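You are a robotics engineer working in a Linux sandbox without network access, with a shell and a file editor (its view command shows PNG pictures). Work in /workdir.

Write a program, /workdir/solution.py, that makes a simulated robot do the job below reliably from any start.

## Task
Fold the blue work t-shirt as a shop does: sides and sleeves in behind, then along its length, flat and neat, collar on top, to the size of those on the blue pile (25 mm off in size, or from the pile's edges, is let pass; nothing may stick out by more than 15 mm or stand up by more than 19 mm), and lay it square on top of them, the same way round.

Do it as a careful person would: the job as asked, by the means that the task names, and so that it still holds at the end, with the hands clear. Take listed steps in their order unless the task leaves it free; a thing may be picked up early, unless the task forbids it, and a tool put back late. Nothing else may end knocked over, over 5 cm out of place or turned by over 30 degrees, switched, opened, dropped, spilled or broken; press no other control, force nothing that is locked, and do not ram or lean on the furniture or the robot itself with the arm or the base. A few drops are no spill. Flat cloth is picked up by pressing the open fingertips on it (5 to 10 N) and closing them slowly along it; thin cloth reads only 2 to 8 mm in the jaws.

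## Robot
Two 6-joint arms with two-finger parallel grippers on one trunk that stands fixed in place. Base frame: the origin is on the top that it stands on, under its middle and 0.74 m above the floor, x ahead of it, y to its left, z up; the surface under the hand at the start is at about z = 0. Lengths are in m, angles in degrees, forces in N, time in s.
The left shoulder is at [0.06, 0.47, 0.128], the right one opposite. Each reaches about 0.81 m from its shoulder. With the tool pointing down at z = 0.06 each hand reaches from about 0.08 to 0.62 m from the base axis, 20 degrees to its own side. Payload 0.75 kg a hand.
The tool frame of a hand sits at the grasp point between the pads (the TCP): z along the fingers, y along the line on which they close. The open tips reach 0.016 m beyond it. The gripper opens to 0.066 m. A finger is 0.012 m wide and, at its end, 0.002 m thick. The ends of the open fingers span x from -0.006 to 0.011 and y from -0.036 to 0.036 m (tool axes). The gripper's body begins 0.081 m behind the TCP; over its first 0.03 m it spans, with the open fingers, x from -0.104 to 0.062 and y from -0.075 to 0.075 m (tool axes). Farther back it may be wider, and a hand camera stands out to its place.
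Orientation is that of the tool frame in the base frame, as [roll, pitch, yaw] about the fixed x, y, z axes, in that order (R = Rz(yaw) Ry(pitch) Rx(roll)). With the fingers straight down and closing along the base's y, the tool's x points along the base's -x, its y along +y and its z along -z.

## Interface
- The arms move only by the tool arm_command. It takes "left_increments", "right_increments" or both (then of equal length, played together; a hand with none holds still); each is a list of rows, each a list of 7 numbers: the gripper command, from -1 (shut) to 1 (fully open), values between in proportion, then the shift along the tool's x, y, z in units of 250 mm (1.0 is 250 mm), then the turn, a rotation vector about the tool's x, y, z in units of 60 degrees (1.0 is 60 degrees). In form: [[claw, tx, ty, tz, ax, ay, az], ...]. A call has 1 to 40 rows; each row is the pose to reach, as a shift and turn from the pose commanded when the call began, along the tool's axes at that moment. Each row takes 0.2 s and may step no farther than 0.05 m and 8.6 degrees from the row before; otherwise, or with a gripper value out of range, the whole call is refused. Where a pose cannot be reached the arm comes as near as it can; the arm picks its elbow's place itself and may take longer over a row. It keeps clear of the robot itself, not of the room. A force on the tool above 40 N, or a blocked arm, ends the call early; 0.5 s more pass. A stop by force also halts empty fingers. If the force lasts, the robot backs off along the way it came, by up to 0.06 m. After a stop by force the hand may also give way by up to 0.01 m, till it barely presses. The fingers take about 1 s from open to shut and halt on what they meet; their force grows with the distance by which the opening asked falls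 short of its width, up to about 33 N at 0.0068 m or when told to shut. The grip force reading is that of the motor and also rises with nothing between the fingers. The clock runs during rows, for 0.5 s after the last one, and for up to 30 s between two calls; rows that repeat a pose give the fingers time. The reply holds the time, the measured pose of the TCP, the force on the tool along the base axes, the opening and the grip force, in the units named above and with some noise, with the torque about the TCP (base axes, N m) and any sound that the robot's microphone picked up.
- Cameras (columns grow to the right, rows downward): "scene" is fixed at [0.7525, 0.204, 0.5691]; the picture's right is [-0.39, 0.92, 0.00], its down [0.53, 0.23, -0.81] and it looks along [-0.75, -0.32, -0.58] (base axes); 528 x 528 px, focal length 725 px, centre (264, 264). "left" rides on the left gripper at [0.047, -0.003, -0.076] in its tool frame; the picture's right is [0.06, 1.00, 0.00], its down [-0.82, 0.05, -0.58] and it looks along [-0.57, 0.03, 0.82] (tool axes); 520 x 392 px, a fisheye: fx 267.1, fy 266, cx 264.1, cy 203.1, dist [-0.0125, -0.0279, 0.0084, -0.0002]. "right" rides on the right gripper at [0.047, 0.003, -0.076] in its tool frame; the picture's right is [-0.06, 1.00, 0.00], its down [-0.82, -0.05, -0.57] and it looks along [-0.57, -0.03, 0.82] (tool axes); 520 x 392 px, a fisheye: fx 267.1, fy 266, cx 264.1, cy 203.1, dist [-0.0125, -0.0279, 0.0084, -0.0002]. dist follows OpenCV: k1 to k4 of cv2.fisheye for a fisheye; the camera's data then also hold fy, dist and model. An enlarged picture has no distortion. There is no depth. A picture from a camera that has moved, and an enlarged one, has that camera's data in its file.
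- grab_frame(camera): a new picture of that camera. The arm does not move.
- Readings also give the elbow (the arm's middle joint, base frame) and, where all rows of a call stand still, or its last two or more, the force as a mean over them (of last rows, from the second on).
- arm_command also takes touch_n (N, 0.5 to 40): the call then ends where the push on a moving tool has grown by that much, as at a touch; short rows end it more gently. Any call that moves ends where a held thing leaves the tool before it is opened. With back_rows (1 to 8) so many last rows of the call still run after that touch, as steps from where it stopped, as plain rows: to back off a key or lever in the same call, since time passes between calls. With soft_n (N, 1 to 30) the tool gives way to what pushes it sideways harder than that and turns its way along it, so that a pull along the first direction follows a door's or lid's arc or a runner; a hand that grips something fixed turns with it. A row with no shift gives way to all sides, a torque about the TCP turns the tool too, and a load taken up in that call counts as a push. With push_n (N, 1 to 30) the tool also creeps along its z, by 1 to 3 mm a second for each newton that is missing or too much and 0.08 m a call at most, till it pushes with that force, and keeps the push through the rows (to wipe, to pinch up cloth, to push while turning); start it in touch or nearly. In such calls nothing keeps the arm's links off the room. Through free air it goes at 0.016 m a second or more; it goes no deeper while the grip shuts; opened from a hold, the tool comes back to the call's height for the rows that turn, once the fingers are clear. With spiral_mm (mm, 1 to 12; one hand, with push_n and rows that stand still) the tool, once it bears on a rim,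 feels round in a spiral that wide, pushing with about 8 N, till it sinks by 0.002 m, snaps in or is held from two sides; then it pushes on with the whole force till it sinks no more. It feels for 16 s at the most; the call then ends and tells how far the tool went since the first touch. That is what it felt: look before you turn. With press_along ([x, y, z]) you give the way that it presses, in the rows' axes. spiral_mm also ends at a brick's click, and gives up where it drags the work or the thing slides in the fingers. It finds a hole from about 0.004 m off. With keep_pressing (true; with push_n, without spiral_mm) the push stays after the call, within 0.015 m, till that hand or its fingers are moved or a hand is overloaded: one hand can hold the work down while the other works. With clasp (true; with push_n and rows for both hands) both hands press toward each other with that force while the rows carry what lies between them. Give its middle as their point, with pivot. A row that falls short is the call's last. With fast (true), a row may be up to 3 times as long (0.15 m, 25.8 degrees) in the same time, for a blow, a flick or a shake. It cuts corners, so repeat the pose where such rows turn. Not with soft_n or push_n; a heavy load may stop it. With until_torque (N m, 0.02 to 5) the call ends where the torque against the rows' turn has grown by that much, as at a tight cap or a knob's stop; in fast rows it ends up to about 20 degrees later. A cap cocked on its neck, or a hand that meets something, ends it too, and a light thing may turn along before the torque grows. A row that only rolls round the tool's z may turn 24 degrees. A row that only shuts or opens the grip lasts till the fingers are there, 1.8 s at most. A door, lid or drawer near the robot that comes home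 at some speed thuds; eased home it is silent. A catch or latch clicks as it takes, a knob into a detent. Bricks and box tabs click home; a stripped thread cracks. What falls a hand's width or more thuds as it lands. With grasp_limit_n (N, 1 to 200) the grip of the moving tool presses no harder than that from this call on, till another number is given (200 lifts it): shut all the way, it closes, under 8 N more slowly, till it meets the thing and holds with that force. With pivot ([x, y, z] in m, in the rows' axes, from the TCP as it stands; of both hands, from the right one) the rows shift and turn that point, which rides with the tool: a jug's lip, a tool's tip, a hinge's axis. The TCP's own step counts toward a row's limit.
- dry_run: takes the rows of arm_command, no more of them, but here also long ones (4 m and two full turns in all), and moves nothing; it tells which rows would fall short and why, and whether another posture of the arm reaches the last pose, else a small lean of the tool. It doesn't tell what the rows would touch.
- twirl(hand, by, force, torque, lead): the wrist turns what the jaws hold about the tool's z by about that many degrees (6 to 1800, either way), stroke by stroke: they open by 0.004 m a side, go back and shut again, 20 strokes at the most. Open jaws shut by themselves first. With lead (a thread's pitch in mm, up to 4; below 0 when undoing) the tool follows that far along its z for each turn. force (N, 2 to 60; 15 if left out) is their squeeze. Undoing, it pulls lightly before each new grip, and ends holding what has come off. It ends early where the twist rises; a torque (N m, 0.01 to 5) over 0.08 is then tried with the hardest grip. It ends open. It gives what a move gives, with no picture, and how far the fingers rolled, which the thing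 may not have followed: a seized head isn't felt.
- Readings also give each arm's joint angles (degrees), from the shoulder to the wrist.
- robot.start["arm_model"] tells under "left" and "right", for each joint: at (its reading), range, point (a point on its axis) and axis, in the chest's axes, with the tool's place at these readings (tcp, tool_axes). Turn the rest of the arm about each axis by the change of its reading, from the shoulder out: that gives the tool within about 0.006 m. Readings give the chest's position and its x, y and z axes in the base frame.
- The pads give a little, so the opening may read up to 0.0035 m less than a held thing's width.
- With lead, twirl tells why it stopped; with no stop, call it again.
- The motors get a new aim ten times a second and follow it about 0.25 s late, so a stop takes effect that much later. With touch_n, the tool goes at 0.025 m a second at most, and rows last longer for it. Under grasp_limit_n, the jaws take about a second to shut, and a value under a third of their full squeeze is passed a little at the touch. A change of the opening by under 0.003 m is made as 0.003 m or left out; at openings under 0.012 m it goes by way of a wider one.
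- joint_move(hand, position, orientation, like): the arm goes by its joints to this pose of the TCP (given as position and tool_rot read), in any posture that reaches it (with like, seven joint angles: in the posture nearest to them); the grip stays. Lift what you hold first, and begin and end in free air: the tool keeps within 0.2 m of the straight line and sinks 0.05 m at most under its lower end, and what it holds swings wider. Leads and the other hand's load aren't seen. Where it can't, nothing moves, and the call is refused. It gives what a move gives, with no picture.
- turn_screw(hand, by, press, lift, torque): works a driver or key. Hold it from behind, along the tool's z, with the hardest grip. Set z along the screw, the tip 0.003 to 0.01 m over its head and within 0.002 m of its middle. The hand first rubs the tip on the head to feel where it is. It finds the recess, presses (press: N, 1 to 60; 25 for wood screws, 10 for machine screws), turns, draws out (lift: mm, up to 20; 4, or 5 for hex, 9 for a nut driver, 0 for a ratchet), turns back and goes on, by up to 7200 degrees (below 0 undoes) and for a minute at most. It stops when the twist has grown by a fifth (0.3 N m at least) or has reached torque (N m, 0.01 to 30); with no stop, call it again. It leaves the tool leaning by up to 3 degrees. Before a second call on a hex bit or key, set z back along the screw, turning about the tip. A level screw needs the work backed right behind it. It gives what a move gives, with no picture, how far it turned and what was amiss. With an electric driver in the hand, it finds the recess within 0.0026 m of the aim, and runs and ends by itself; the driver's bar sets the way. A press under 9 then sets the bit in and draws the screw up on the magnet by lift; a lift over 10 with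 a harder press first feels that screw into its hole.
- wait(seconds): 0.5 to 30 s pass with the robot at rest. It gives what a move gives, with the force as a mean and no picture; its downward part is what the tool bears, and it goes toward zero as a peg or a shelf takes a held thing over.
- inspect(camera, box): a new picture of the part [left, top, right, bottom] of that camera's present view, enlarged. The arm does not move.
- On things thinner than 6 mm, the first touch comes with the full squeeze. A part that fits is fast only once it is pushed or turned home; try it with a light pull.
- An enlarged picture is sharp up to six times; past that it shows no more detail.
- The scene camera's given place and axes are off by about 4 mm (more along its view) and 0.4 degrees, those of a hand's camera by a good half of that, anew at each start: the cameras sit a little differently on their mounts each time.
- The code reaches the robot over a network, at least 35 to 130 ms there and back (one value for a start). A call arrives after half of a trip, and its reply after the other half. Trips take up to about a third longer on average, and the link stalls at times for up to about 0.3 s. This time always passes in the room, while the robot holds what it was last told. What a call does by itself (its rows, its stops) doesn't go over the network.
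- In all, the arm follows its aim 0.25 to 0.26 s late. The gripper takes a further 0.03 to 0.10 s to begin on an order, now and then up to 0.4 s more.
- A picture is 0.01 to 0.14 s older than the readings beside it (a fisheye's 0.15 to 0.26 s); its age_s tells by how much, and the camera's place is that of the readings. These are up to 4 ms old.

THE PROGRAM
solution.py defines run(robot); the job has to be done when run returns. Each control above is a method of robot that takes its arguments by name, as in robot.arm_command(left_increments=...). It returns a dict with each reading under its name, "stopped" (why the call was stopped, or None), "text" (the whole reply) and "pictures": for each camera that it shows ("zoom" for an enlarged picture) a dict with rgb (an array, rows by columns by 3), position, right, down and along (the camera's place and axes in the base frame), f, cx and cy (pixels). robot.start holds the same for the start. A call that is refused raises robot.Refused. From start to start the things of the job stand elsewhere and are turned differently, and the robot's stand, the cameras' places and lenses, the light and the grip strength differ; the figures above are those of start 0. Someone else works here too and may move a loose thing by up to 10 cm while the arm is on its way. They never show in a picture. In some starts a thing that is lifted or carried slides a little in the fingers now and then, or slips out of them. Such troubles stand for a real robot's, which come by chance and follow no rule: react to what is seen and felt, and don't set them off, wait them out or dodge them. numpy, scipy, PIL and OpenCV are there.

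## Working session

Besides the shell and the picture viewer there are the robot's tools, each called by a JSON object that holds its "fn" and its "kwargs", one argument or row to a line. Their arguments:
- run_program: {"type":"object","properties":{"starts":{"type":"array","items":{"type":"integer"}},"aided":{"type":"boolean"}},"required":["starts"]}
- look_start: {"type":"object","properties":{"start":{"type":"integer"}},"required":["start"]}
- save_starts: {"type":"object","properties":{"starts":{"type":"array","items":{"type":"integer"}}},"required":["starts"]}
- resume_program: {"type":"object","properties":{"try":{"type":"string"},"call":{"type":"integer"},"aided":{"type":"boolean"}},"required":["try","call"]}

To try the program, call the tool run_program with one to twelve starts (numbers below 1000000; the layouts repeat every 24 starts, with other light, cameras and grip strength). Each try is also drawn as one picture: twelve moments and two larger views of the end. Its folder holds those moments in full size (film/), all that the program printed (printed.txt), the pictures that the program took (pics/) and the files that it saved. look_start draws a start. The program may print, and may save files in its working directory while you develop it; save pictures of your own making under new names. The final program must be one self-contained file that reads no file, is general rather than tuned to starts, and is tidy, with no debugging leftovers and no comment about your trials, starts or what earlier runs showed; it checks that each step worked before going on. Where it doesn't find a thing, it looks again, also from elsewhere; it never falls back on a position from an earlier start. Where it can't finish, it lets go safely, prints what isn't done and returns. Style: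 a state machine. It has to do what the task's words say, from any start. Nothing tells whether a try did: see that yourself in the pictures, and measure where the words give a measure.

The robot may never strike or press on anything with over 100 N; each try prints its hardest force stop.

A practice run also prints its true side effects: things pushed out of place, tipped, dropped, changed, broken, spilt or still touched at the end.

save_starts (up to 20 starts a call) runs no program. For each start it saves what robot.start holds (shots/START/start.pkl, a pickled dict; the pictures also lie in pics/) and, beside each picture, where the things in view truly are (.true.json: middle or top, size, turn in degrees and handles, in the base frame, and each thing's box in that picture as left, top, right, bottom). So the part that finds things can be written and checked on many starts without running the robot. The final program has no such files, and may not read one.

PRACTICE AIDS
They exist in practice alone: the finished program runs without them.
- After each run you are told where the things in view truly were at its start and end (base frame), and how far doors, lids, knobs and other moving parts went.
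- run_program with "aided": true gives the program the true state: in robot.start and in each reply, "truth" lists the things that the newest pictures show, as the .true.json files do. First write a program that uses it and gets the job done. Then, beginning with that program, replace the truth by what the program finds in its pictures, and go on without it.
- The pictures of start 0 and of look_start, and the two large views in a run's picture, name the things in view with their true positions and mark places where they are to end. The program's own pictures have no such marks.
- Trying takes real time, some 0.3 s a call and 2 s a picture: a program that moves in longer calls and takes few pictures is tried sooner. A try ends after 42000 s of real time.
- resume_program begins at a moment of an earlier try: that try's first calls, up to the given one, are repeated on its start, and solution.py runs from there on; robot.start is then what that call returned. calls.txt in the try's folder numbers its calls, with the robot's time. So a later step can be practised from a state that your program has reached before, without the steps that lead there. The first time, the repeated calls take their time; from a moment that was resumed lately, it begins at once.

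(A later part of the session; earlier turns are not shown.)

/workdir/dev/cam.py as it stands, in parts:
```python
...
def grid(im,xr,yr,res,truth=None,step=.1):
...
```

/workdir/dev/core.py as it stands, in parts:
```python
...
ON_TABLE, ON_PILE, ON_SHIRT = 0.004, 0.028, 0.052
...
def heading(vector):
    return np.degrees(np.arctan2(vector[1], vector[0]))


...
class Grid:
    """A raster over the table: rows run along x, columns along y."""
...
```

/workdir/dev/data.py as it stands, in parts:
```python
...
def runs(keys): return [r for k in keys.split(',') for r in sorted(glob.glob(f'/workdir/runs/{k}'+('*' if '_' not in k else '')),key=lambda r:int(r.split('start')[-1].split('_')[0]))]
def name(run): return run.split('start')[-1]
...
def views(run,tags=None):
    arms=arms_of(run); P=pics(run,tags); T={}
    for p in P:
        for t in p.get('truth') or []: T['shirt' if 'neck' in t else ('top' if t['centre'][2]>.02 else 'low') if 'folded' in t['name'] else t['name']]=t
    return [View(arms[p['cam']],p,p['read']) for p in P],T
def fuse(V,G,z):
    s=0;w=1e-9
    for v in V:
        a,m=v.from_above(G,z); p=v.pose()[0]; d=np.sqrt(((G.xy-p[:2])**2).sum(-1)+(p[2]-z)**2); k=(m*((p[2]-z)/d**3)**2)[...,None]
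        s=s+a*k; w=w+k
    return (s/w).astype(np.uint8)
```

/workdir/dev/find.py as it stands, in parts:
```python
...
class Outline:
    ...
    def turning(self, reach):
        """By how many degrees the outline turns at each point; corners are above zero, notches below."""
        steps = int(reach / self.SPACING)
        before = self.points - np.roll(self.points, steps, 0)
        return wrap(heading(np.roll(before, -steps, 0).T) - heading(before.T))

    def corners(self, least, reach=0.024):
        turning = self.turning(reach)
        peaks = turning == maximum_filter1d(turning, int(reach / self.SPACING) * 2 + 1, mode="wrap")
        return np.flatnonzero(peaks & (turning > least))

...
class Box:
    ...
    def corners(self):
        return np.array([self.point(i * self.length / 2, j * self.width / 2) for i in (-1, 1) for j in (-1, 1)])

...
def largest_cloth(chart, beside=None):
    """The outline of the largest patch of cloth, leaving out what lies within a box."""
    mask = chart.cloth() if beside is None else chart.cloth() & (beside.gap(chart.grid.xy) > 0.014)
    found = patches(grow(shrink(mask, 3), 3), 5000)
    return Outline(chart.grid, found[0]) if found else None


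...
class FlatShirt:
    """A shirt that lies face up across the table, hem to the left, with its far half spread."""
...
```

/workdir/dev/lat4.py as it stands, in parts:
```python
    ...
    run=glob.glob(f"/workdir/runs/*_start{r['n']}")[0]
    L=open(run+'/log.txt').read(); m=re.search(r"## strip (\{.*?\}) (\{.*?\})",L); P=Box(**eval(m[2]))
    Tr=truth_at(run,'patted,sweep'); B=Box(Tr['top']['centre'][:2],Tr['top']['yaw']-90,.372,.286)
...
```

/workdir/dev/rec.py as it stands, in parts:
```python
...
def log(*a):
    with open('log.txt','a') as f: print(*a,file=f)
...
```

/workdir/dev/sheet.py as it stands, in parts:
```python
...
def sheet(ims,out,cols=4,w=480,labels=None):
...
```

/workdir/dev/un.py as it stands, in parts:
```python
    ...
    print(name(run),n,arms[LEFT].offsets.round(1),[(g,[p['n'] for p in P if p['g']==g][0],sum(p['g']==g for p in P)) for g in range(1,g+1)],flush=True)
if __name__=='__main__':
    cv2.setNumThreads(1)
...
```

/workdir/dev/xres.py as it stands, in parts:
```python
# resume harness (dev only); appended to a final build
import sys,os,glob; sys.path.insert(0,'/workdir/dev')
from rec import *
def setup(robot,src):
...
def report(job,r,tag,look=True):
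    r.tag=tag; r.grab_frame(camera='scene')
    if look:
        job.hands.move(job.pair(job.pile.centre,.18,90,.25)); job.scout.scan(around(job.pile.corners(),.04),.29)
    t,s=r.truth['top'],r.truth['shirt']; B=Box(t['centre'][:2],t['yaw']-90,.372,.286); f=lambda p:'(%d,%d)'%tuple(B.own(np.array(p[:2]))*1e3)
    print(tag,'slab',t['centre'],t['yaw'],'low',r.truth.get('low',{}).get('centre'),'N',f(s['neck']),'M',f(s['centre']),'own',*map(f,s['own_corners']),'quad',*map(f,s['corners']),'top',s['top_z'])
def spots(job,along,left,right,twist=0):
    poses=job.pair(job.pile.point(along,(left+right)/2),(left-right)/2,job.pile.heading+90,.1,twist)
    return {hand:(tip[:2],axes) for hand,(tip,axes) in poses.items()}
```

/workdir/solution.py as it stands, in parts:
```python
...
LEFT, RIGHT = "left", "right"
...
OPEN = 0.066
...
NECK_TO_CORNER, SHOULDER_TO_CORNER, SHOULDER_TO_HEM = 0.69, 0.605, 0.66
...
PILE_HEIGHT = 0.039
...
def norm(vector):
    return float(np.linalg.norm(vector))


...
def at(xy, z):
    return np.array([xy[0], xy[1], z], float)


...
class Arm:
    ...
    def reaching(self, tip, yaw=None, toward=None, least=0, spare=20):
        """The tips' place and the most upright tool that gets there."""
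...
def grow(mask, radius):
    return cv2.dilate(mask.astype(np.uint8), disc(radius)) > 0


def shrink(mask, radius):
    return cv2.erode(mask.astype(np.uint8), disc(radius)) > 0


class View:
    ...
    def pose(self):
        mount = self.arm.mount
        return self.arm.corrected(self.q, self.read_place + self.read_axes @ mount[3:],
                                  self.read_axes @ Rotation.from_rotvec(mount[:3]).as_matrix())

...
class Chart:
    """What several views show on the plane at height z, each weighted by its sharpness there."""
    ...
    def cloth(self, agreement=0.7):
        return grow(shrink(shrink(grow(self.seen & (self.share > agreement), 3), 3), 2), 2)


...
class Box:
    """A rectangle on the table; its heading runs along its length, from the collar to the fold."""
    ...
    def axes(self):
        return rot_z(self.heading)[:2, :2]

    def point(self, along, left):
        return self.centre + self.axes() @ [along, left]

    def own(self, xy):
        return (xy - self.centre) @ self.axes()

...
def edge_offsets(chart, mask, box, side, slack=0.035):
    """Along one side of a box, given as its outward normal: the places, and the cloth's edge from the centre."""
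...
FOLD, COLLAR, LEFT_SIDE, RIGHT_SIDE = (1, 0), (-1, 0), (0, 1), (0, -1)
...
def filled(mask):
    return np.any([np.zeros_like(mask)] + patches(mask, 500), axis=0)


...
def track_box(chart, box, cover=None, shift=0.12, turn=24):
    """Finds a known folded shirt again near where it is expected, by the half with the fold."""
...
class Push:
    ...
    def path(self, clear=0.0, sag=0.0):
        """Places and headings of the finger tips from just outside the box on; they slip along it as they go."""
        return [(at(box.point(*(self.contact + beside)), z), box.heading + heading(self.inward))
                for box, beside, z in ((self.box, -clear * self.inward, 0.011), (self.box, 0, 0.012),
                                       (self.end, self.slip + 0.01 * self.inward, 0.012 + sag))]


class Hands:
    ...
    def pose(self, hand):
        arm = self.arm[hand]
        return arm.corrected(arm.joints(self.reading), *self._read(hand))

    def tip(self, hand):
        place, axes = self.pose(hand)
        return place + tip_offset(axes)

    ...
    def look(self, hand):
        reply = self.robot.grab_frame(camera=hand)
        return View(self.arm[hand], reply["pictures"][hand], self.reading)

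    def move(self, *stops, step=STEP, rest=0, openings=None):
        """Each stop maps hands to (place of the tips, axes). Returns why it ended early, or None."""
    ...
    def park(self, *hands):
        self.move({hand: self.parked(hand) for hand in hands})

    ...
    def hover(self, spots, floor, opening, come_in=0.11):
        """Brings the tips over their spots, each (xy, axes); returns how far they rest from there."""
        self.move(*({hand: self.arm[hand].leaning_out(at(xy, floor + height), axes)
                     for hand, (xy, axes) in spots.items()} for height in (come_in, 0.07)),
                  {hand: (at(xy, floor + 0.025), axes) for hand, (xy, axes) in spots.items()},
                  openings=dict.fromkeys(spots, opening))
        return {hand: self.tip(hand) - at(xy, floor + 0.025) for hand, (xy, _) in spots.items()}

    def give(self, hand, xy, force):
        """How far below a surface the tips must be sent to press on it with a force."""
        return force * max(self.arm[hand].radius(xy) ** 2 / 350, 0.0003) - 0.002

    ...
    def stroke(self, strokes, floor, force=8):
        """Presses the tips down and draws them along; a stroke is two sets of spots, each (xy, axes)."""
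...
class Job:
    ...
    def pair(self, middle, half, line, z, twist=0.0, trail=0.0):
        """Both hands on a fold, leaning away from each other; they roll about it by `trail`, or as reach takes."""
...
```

```bash
cd /workdir && cp dev/best040.py solution.py
cat > dev/hull.py <<'E'
import sys,re; sys.path.insert(0,'/workdir/dev')
from data import *
class Hull(Chart):
    def __init__(s,views,z,grid=Chart.GRID,slope=1.3):
        s.grid=grid; cloth=np.zeros(grid.xy.shape[:2],bool); bare=cloth.copy()
        for v in views:
            c=Chart([v],z,grid); p=v.pose()[0]; ok=c.seen&(np.linalg.norm(grid.xy-p[:2],axis=-1)<slope*(p[2]-z))
            cloth|=ok&(c.share>.5); bare|=grow(shrink(ok&(c.share<.5),2),2)
        s.seen=cloth|bare; s.share=(cloth&~bare)*1.
if __name__=='__main__':
  R=[]
  for run in runs(sys.argv[1]):
    L=open(run+'/log.txt').read(); m=re.search(r"## strip (\{.*?\}) (\{.*?\})",L); V,T=views(run,'turn')
    if not m or 'top' not in T or name(run)=='697': continue
    S,P=Box(**eval(m[1])),Box(**eval(m[2])); B=Box(T['top']['centre'][:2],T['top']['yaw']-90,.372,.286)
    whole=Box(S.point((NECK_TO_CORNER-S.length)/2,0),S.heading,NECK_TO_CORNER,S.width); r=[]
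    for ch in(Chart(V,.028),Hull(V,.03)):
        Q=track_box(ch,P,whole)
        r+=[np.nan]*4 if Q is None else [B.own(Q.point(Q.length/2,0))[0]*1e3,B.own(Q.point(.15,0))[1]*1e3,B.own(Q.point(-.15,0))[1]*1e3,Q.heading-B.heading]
    mask=filled(ch.cloth()); E=Box(B.centre,B.heading,.35,.278)
    for side in(FOLD,LEFT_SIDE):
        p,o=edge_offsets(ch,mask,E,side,.02); k=np.polyfit(p,o,1); r+=[k[1]*1e3,np.degrees(k[0])]
    p,o=edge_offsets(ch,mask,E,RIGHT_SIDE,.02); r+=[np.median(o)*1e3 if len(o) else np.nan,P.width*1e3]
    R.append(r); print(name(run),*['%6.1f'%x for x in r])
  print('avg',*['%6.1f'%x for x in np.nanmean(R,0)]); print('sd ',*['%6.1f'%x for x in np.nanstd(R,0)])
E
python dev/hull.py 036,037,038 | tail -24
```

```text
677  186.1    3.0   15.3   -2.3  185.6    5.7    2.8    0.6  184.6    0.9  144.0    0.1  133.5  288.0
678  179.4    3.3    8.3   -1.0  178.5    8.8    6.0    0.5  178.6    0.1  145.7   -1.0  130.5  275.0
679  175.5   -7.5   -0.1   -1.4  174.4   -8.6   -0.4   -1.6  174.4    1.0  142.6    1.3  147.5  275.0
680  178.3   -4.8    4.5   -1.8  177.0   -2.0   10.6   -2.4  176.7    0.7  141.1    1.4  138.5  278.0
681  174.7    4.4   10.5   -1.2  173.3    4.3   13.2   -1.7  173.2    0.5  145.1    1.7  131.5  280.0
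682  183.7   -4.1    6.3   -2.0  182.2   -0.1    5.2   -1.0  181.7    0.5  138.3    0.2  134.5  278.0
683  170.1   -5.9    8.4   -2.7  171.3   -2.6    7.4   -1.9  171.7    0.2  138.3    3.0  137.5  276.0
684  180.2    0.6    8.9   -1.6  178.3    1.6   10.5   -1.7  178.3    0.9  144.4    1.9  136.5  283.0
685  175.2    3.1   16.7   -2.6  174.0    3.9   15.5   -2.2  173.6    0.6  144.5    1.8  129.5  275.0
686  183.7   -4.5   -1.4   -0.6  181.4   -1.1    6.5   -1.5  181.6    1.2  138.5    1.2  136.5  275.0
687  174.0   -1.2   12.6   -2.6  171.9    0.8   14.4   -2.6  172.5   -0.2  142.9    2.9  133.5  279.0
688  178.5    3.4   11.5   -1.5  176.8    3.0   14.9   -2.3  176.6    0.2  145.5    2.9  132.5  280.0
689  172.8   -1.5    7.5   -1.7  172.9   -1.0   11.2   -2.3  173.0    1.6  139.8    2.2  135.0  277.0
690  173.3   -3.4    3.7   -1.4  174.8   -2.5    4.4   -1.3  173.4    0.8  137.6    1.8  138.5  275.0
691  176.9    3.6   12.5   -1.7  174.8    5.0    8.7   -0.7  175.2    0.1  141.7    1.5  128.5  279.0
692  183.8   -2.1   14.0   -3.1  183.7    0.4   13.7   -2.5  183.3    0.8  142.6    1.8  134.5  278.0
693  181.9   -6.3    4.4   -2.0  181.2   -5.6    2.8   -1.6  181.2    0.9  135.8    1.0  142.5  284.0
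694  172.3   -2.0    9.6   -2.2  172.2   -0.9    9.6   -2.0  172.4    1.2  141.4    2.4  136.5  285.0
695  181.2   -3.5    6.9   -2.0  179.9   -4.1    9.4   -2.6  179.5    1.1  137.6    2.5  138.5  276.0
696  174.9    0.7    3.7   -0.6  173.6    1.0    5.0   -0.8  174.0   -0.2  140.5    1.4  135.5  276.0
698  181.6    3.5   14.0   -2.0  179.7    3.0   13.4   -2.0  179.3   -0.3  144.0    1.5  132.5  275.0
699  179.7   -5.0   12.9   -3.4  178.6   -4.5   14.1   -3.6  178.0    0.9  140.2    4.0  139.5  277.0
avg  178.3   -0.8    9.0   -1.9  177.2    0.5    9.4   -1.7  177.0    0.6  141.6    1.7  135.1  278.4
sd     4.1    3.4    4.6    0.8    3.8    3.7    4.6    1.0    3.7    0.6    2.7    1.1    4.3    3.7
```

```bash
cd /workdir && cat > dev/hull2.py <<'E'
import sys,re; sys.path.insert(0,'/workdir/dev')
from hull import *
ims=[];Ls=[]; xr,yr=(.15,.59),(-.09,.31); res=.00085
for run in runs(sys.argv[1]):
    L=open(run+'/log.txt').read(); m=re.search(r"## strip (\{.*?\}) (\{.*?\})",L); V,T=views(run,'sweep'); V2,_=views(run,'checkfold')
    if not V or name(run) in('697','689','696'): continue
    P=Box(**eval(m[2])); G=Grid(xr,yr,res); im=np.clip(fuse(V,G,.05)*1.3,0,255).astype(np.uint8)
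    def draw(p,c): cv2.polylines(im,[np.rint((p-G.origin)/res)[:,::-1].astype(np.int32)],True,c,1)
    draw(P.corners()[[0,1,3,2]],(255,255,0))
    for W,c in((V,(255,0,0)),(V2,(0,255,0))): draw(largest_cloth(Hull(W,.05)).points,c)
    for q in T['shirt']['corners']: cv2.circle(im,tuple(np.rint((np.array(q[:2])-G.origin)/res)[::-1].astype(int).tolist()),3,(255,0,255),-1)
    ims.append(im); Ls.append(name(run))
sheet(ims,'/workdir/viz/s.png',4,470,Ls)
E
python dev/hull2.py 038
```

```text
(no output)
```

View /workdir/viz/s.png

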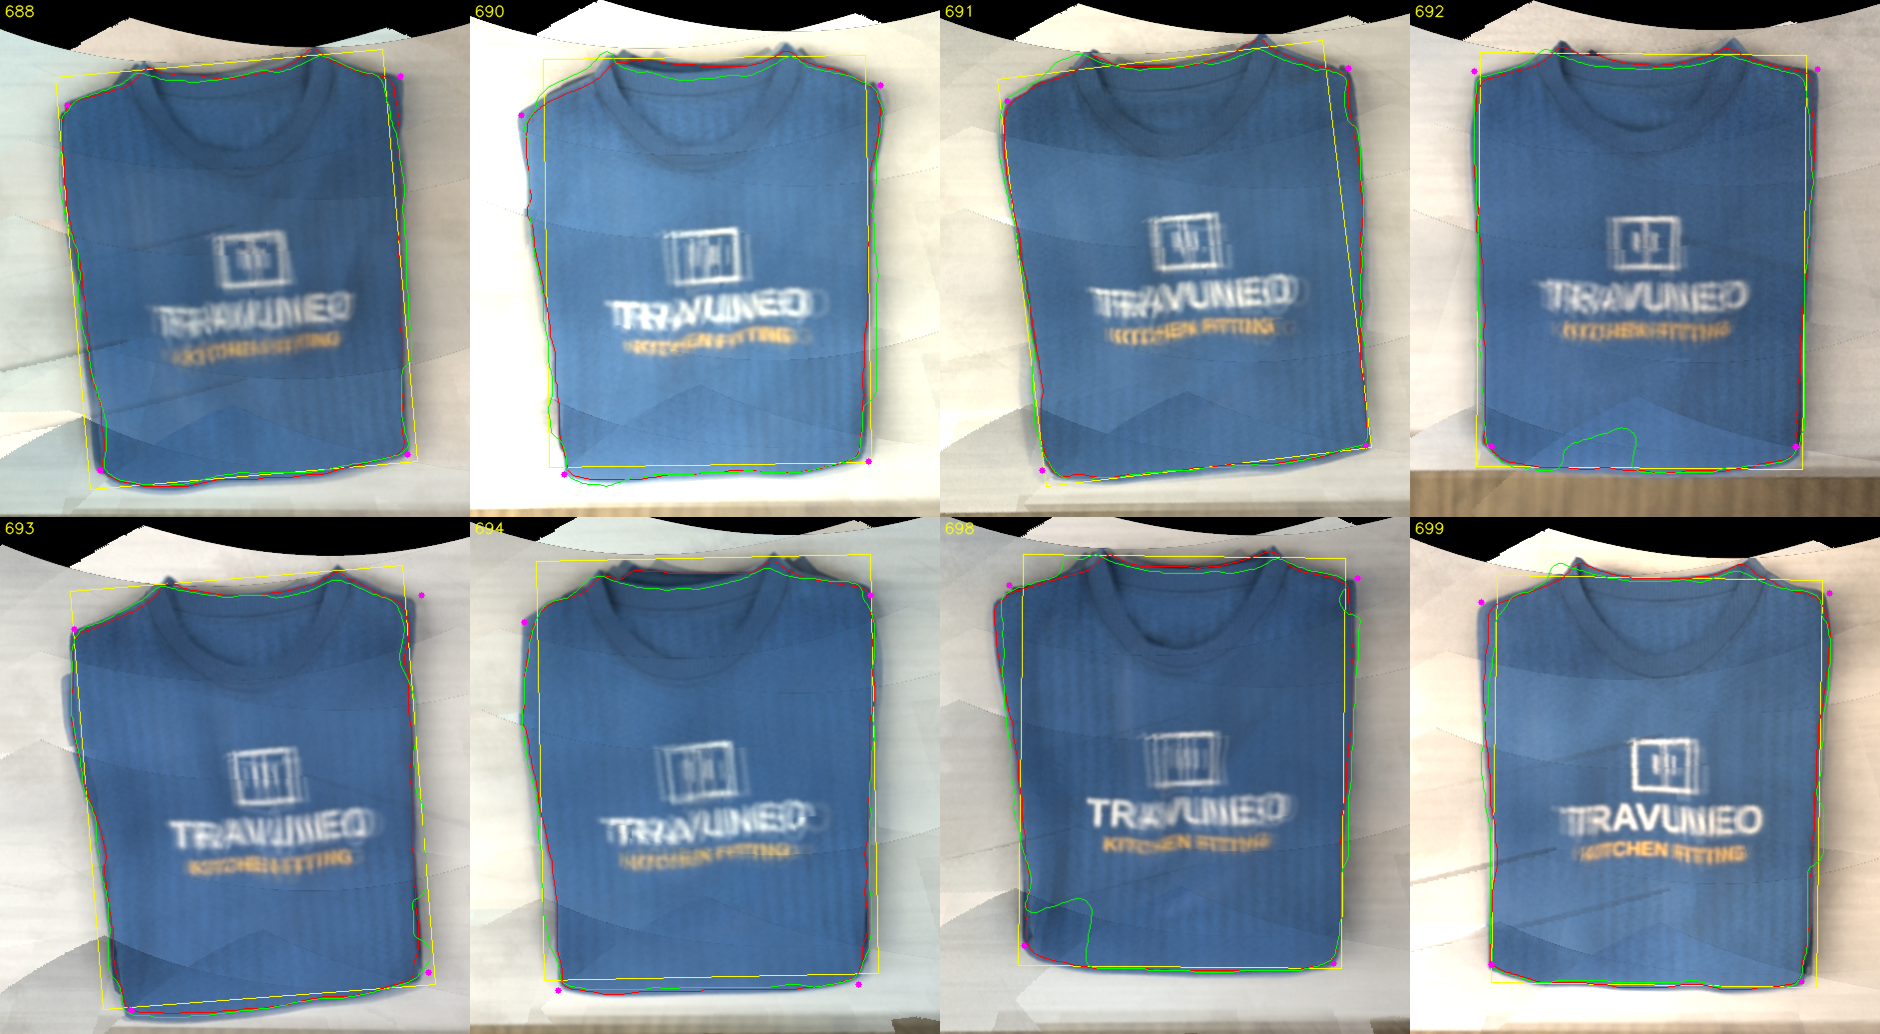

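```bash
cd /workdir && cat dev/best040.py dev/xres.py - > solution.py <<'E'
def nudge(self, spots, shift, floor, force=4):
    off = self.hover(spots, floor + 0.02, 0.034)
    aim = {hand: at(xy, floor - self.give(hand, xy, force)) - off[hand] for hand, (xy, _) in spots.items()}
    self.move({hand: (aim[hand], spots[hand][1]) for hand in spots})
    t0={h:self.tip(h) for h in spots}; print('  at',*t0.values(),[self.reading[h+'_wrist_force'] for h in spots])
    goal = {hand: self.tip(hand)[:2] + shift for hand in spots}
    for _ in range(2):
        aim = {hand: aim[hand] + at(goal[hand] - self.tip(hand)[:2], 0) for hand in spots}
        self.move({hand: (aim[hand], spots[hand][1]) for hand in spots}, step=0.01)
        print('  moved',*[(self.tip(h)-t0[h])*1e3 for h in spots],'of',shift*1e3)
    self.move({hand: (self.tip(hand) + [0, 0, 0.06], spots[hand][1]) for hand in spots})
def run(robot):
    job,r=setup(robot,'040_start712'); report(job,r,'a',False); A=job.pile.axes()
    job.hands.move(job.pair(job.pile.centre,.18,90,.25))
    for tag,along,shift in(('b',-.1,(0,-.015)),('c',.12,(0,-.012)),('d',.12,(.015,0)),('e',-.1,(-.015,0))):
        nudge(job.hands,spots(job,along,.085,-.085),A@shift,PILE_HEIGHT+.014); report(job,r,tag,False)
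    job.hands.move(job.pair(job.pile.centre,.18,90,.25)); r.tag='over'; job.hands.park(RIGHT)
    for along in(-.12,0,.12):
        job.hands.move({LEFT:job.arm[LEFT].reaching(at(job.pile.point(along,0),.23),job.pile.heading,spare=8)},rest=1,openings={LEFT:OPEN}); job.hands.look(LEFT)
E
```

```text
(no output)
```

{"fn": "resume_program", "kwargs": {
  "try": "040_start712",
  "call": 116,
  "aided": true
}}

```text
start 712: the program ran to its end; ended at 247 s after 38 calls; force stops 0; side effects: crew pile was pushed out of place; picture: runs/042_start712/film.png
truly, at the start (base frame, m): blue work t-shirt middle [0.35, -0.02, 0.021], its own corners (two of the hem, then the upper outer ends) [[0.584, 0.145, 0.012], [0.505, 0.001, 0.002], [0.269, -0.191, 0.008], [0.373, 0.051, 0.035]], the middle of its top edge [0.298, -0.214, 0.002], 23% lying open
truly, at the end (base frame, m): blue work t-shirt middle [0.382, 0.109, 0.051], its own corners (two of the hem, then the upper outer ends) [[0.243, 0.02, 0.047], [0.242, 0.132, 0.047], [0.298, 0.077, 0.044], [0.306, 0.12, 0.051]], the middle of its top edge [0.202, 0.104, 0.041], 29% lying open; folded blue work t-shirt middle [0.374, 0.106, 0.029], turned 94.0 degrees; folded blue work t-shirt middle [0.357, 0.11, 0.009], turned 94.0 degrees
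a slab [0.374, 0.106, 0.029] 94.0 low [0.357, 0.11, 0.009] N (-168,18) M (10,5) own (-133,-71) (-130,43) (-77,-22) (-65,20) quad (171,-119) (172,134) (-158,152) (-154,-125) top 0.074
  at [0.272 0.185 0.054] [0.283 0.015 0.052] [[2.4, -1.0, 4.3], [0.4, 1.0, 4.1]]
  moved [ -1.425 -10.244  -4.578] [-1.785 -9.826 -3.813] of [  1.046 -14.963]
  moved [  0.066 -15.573  -4.09 ] [ -1.463 -13.94   -3.716] of [  1.046 -14.963]
b slab [0.374, 0.106, 0.029] 94.0 low [0.357, 0.11, 0.009] N (-169,9) M (9,3) own (-134,-75) (-129,34) (-78,-23) (-66,18) quad (171,-119) (170,135) (-157,147) (-153,-134) top 0.076
  at [0.491 0.198 0.052] [0.504 0.031 0.053] [[1.5, -0.8, 4.1], [7.6, 7.5, 9.7]]
  moved [ 0.701 -5.595 -2.211] [-2.922 -3.817  0.29 ] of [  0.837 -11.971]
  moved [  1.534 -12.137  -2.2  ] [-4.841 -7.638  0.264] of [  0.837 -11.971]
c slab [0.374, 0.106, 0.029] 94.0 low [0.357, 0.11, 0.009] N (-169,9) M (9,2) own (-134,-75) (-129,35) (-78,-23) (-66,18) quad (166,-124) (170,133) (-157,147) (-153,-134) top 0.076
  at [0.493 0.2   0.054] [0.505 0.03  0.053] [[1.5, -0.2, 4.3], [6.5, 5.6, 10.7]]
  moved [ 7.647 -2.712 -4.619] [6.784 7.124 0.434] of [14.963  1.046]
  moved [13.15  -2.483 -4.828] [7.996 7.942 0.424] of [14.963  1.046]
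d slab [0.374, 0.106, 0.029] 94.0 low [0.357, 0.11, 0.009] N (-169,9) M (10,2) own (-133,-75) (-129,35) (-77,-23) (-65,18) quad (170,-122) (173,133) (-154,149) (-152,-134) top 0.075
  at [0.272 0.184 0.054] [0.284 0.014 0.05 ] [[1.5, -1.4, 4.3], [0.6, -0.2, 4.0]]
  moved [-10.964  -0.503  -3.602] [-3.54  -2.146 -2.126] of [-14.963  -1.046]
  moved [-15.056  -0.414  -3.71 ] [-11.573  -3.063  -2.355] of [-14.963  -1.046]
e slab [0.374, 0.106, 0.029] 94.0 low [0.357, 0.11, 0.009] N (-171,10) M (8,2) own (-136,-76) (-129,35) (-77,-23) (-66,18) quad (165,-124) (169,133) (-163,142) (-155,-134) top 0.075
```

```bash
cd /workdir && cat dev/best040.py dev/xres.py - > solution.py <<'E'
def run(robot):
    job,r=setup(robot,'040_start712'); report(job,r,'a',False); A=job.pile.axes()
    job.hands.move(job.pair(job.pile.centre,.18,90,.25))
    for tag,along,(a,b) in(('b',-.075,(-.035,0)),('c',.11,(.035,0)),('d',.12,(0,-.03)),('e',-.1,(0,-.04))):
        job.hands.stroke([(spots(job,along,.085-b/2,-.085-b/2),spots(job,along+a,.085+b/2,-.085+b/2))],PILE_HEIGHT+.014,force=5); report(job,r,tag,False)
    job.hands.move(job.pair(job.pile.centre,.18,90,.25)); r.tag='over'; job.hands.park(RIGHT)
    for along in(-.12,0,.12):
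        job.hands.move({LEFT:job.arm[LEFT].reaching(at(job.pile.point(along,0),.23),job.pile.heading,spare=8)},rest=1,openings={LEFT:OPEN}); job.hands.look(LEFT)
E
```

```text
(no output)
```

{"fn": "resume_program", "kwargs": {
  "try": "040_start712",
  "call": 116,
  "aided": true
}}

```text
start 712: the program ran to its end; ended at 240 s after 26 calls; force stops 0; side effects: crew pile was pushed out of place; picture: runs/043_start712/film.png
truly, at the start (base frame, m): blue work t-shirt middle [0.35, -0.02, 0.021], its own corners (two of the hem, then the upper outer ends) [[0.584, 0.145, 0.012], [0.505, 0.001, 0.002], [0.269, -0.191, 0.008], [0.373, 0.051, 0.035]], the middle of its top edge [0.298, -0.214, 0.002], 23% lying open
truly, at the end (base frame, m): blue work t-shirt middle [0.383, 0.098, 0.051], its own corners (two of the hem, then the upper outer ends) [[0.243, 0.004, 0.047], [0.243, 0.115, 0.046], [0.299, 0.064, 0.044], [0.306, 0.108, 0.051]], the middle of its top edge [0.208, 0.084, 0.041], 28% lying open; folded blue work t-shirt middle [0.374, 0.106, 0.029], turned 94.0 degrees; folded blue work t-shirt middle [0.357, 0.11, 0.009], turned 94.0 degrees
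a slab [0.374, 0.106, 0.029] 94.0 low [0.357, 0.11, 0.009] N (-168,18) M (10,5) own (-133,-71) (-130,43) (-77,-22) (-65,20) quad (171,-119) (172,134) (-158,152) (-154,-125) top 0.074
b slab [0.374, 0.106, 0.029] 94.0 low [0.357, 0.11, 0.009] N (-178,17) M (0,4) own (-144,-73) (-138,41) (-84,-24) (-73,19) quad (159,-125) (160,137) (-170,150) (-163,-127) top 0.075
c slab [0.374, 0.106, 0.029] 94.0 low [0.357, 0.11, 0.009] N (-167,15) M (10,5) own (-138,-74) (-133,41) (-77,-23) (-65,19) quad (170,-121) (172,134) (-152,156) (-150,-128) top 0.074
d slab [0.374, 0.106, 0.029] 94.0 low [0.357, 0.11, 0.009] N (-167,15) M (10,2) own (-139,-74) (-132,41) (-77,-23) (-65,18) quad (166,-130) (174,130) (-149,155) (-151,-128) top 0.075
e slab [0.374, 0.106, 0.029] 94.0 low [0.357, 0.11, 0.009] N (-167,-10) M (8,-8) own (-137,-92) (-130,18) (-77,-36) (-67,6) quad (170,-131) (166,130) (-157,130) (-147,-154) top 0.077
```

```bash
cd /workdir && cp dev/best040.py solution.py && cat > dev/hull3.py <<'E'
import sys,re; sys.path.insert(0,'/workdir/dev')
from hull import *
ims=[];Ls=[]; xr,yr=(.13,.61),(-.11,.33); res=.00092
for run in runs(sys.argv[1]):
    V,T=views(run,'over'); t=T['top']; P=Box(t['centre'][:2],t['yaw']-90,.35,.278)
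    G=Grid(xr,yr,res); im=np.clip(fuse(V,G,.046)*1.3,0,255).astype(np.uint8)
    def draw(p,c): cv2.polylines(im,[np.rint((p-G.origin)/res)[:,::-1].astype(np.int32)],True,c,1)
    draw(P.corners()[[0,1,3,2]],(255,255,0))
    for ch,c in((Hull(V,.046),(255,0,0)),(Chart(V,.046),(0,255,0))): draw(largest_cloth(ch).points,c)
    for q in T['shirt']['corners']: cv2.circle(im,tuple(np.rint((np.array(q[:2])-G.origin)/res)[::-1].astype(int).tolist()),3,(255,0,255),-1)
    ims.append(im); Ls.append(name(run))
for v in V[::2]: ims.append(fuse([v],G,.046)); Ls.append('')
sheet(ims,'/workdir/viz/s.png',4,478,Ls)
E
python dev/hull3.py 042,043
```

```text
(no output)
```

View /workdir/viz/s.png

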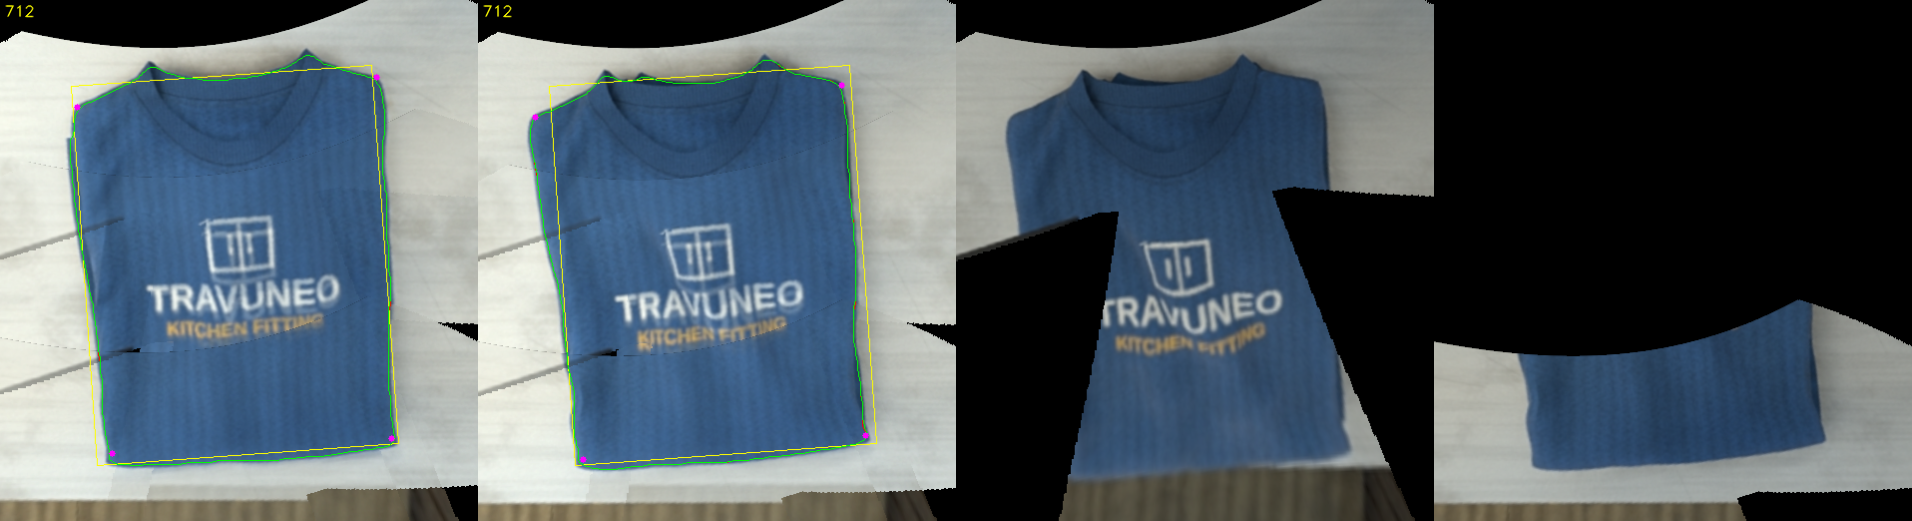

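```bash
cd /workdir && cat > dev/hemdef.py <<'E'
import sys; sys.path.insert(0,'/workdir/dev')
from data import *
ims=[];Ls=[]; allt=[]
for run in runs(sys.argv[1]):
    V,T=views(run,'pleat')
    if not V: V,T=views(run,'up')
    if not V: continue
    o=largest_cloth(Chart(V,ON_TABLE)); f=FlatShirt(o); P=o.points; c=P[f.corner]; t=o.turning(.024)[np.arange(f.corner-4,f.corner+5)%len(P)].max(); allt.append(round(t))
    if f.pleat>.019 or t<68:
        print(name(run),'corner',c.round(3),'down %.0f'%heading(f.down),'pleat %.0f'%(f.pleat*1e3),'turning %.0f'%t,'bow %.0f'%(f.hem_bow*1e3),T.get('shirt',{}).get('own_corners',[0])[0])
        G=Grid((.3,.62),(.14,.46),.001); ims.append(np.clip(fuse(V,G,.005)*1.4,0,255).astype(np.uint8)); Ls.append(name(run))
print(sorted(allt)); sheet(ims,'/workdir/viz/s.png',7,270,Ls)
E
python dev/hemdef.py 035,036,037,038,039,040
```

```text
653 corner [0.525 0.4  ] down 97 pleat 28 turning 80 bow 2 [0.525, 0.402, 0.003]
655 corner [0.517 0.406] down 96 pleat 20 turning 78 bow 3 [0.523, 0.403, 0.006]
656 corner [0.547 0.379] down 91 pleat 44 turning 72 bow 7 [0.511, 0.386, 0.005]
657 corner [0.551 0.378] down 91 pleat 34 turning 71 bow 18 [0.525, 0.378, 0.002]
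659 corner [0.454 0.388] down 92 pleat 113 turning 3 bow 16 [0.425, 0.428, 0.002]
660 corner [0.463 0.412] down 93 pleat 93 turning 87 bow 8 [0.46, 0.419, 0.002]
661 corner [0.464 0.401] down 95 pleat 73 turning 80 bow 4 [0.468, 0.408, 0.003]
662 corner [0.505 0.404] down 97 pleat 40 turning 81 bow 19 [0.507, 0.41, 0.003]
678 corner [0.517 0.401] down 100 pleat 29 turning 70 bow 13 [0.519, 0.407, 0.002]
684 corner [0.567 0.4  ] down 90 pleat 27 turning 81 bow 5 [0.575, 0.403, 0.004]
691 corner [0.482 0.419] down 102 pleat 30 turning 80 bow 11 [0.489, 0.423, 0.004]
696 corner [0.507 0.414] down 99 pleat 28 turning 77 bow 24 [0.512, 0.421, 0.009]
697 corner [0.532 0.403] down 95 pleat 22 turning 67 bow 2 [0.541, 0.414, 0.002]
705 corner [0.529 0.418] down 99 pleat 31 turning 77 bow 14 0
707 corner [0.469 0.412] down 98 pleat 61 turning 65 bow 8 0
710 corner [0.517 0.404] down 98 pleat 20 turning 81 bow 7 0
715 corner [0.422 0.406] down 98 pleat 81 turning 23 bow 7 0
719 corner [0.546 0.389] down 95 pleat 20 turning 73 bow 3 0
720 corner [0.505 0.416] down 98 pleat 36 turning 84 bow 9 0
727 corner [0.537 0.398] down 96 pleat 22 turning 75 bow 4 0
[3, 23, 65, 67, 68, 70, 71, 72, 72, 72, 72, 72, 73, 73, 73, 73, 73, 74, 74, 75, 76, 76, 76, 76, 77, 77, 77, 77, 77, 78, 78, 78, 78, 78, 78, 78, 79, 79, 79, 79, 80, 80, 80, 80, 80, 81, 81, 81, 81, 81, 81, 82, 83, 83, 83, 83, 84, 84, 84, 84, 85, 86, 86, 86, 87, 87]
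```

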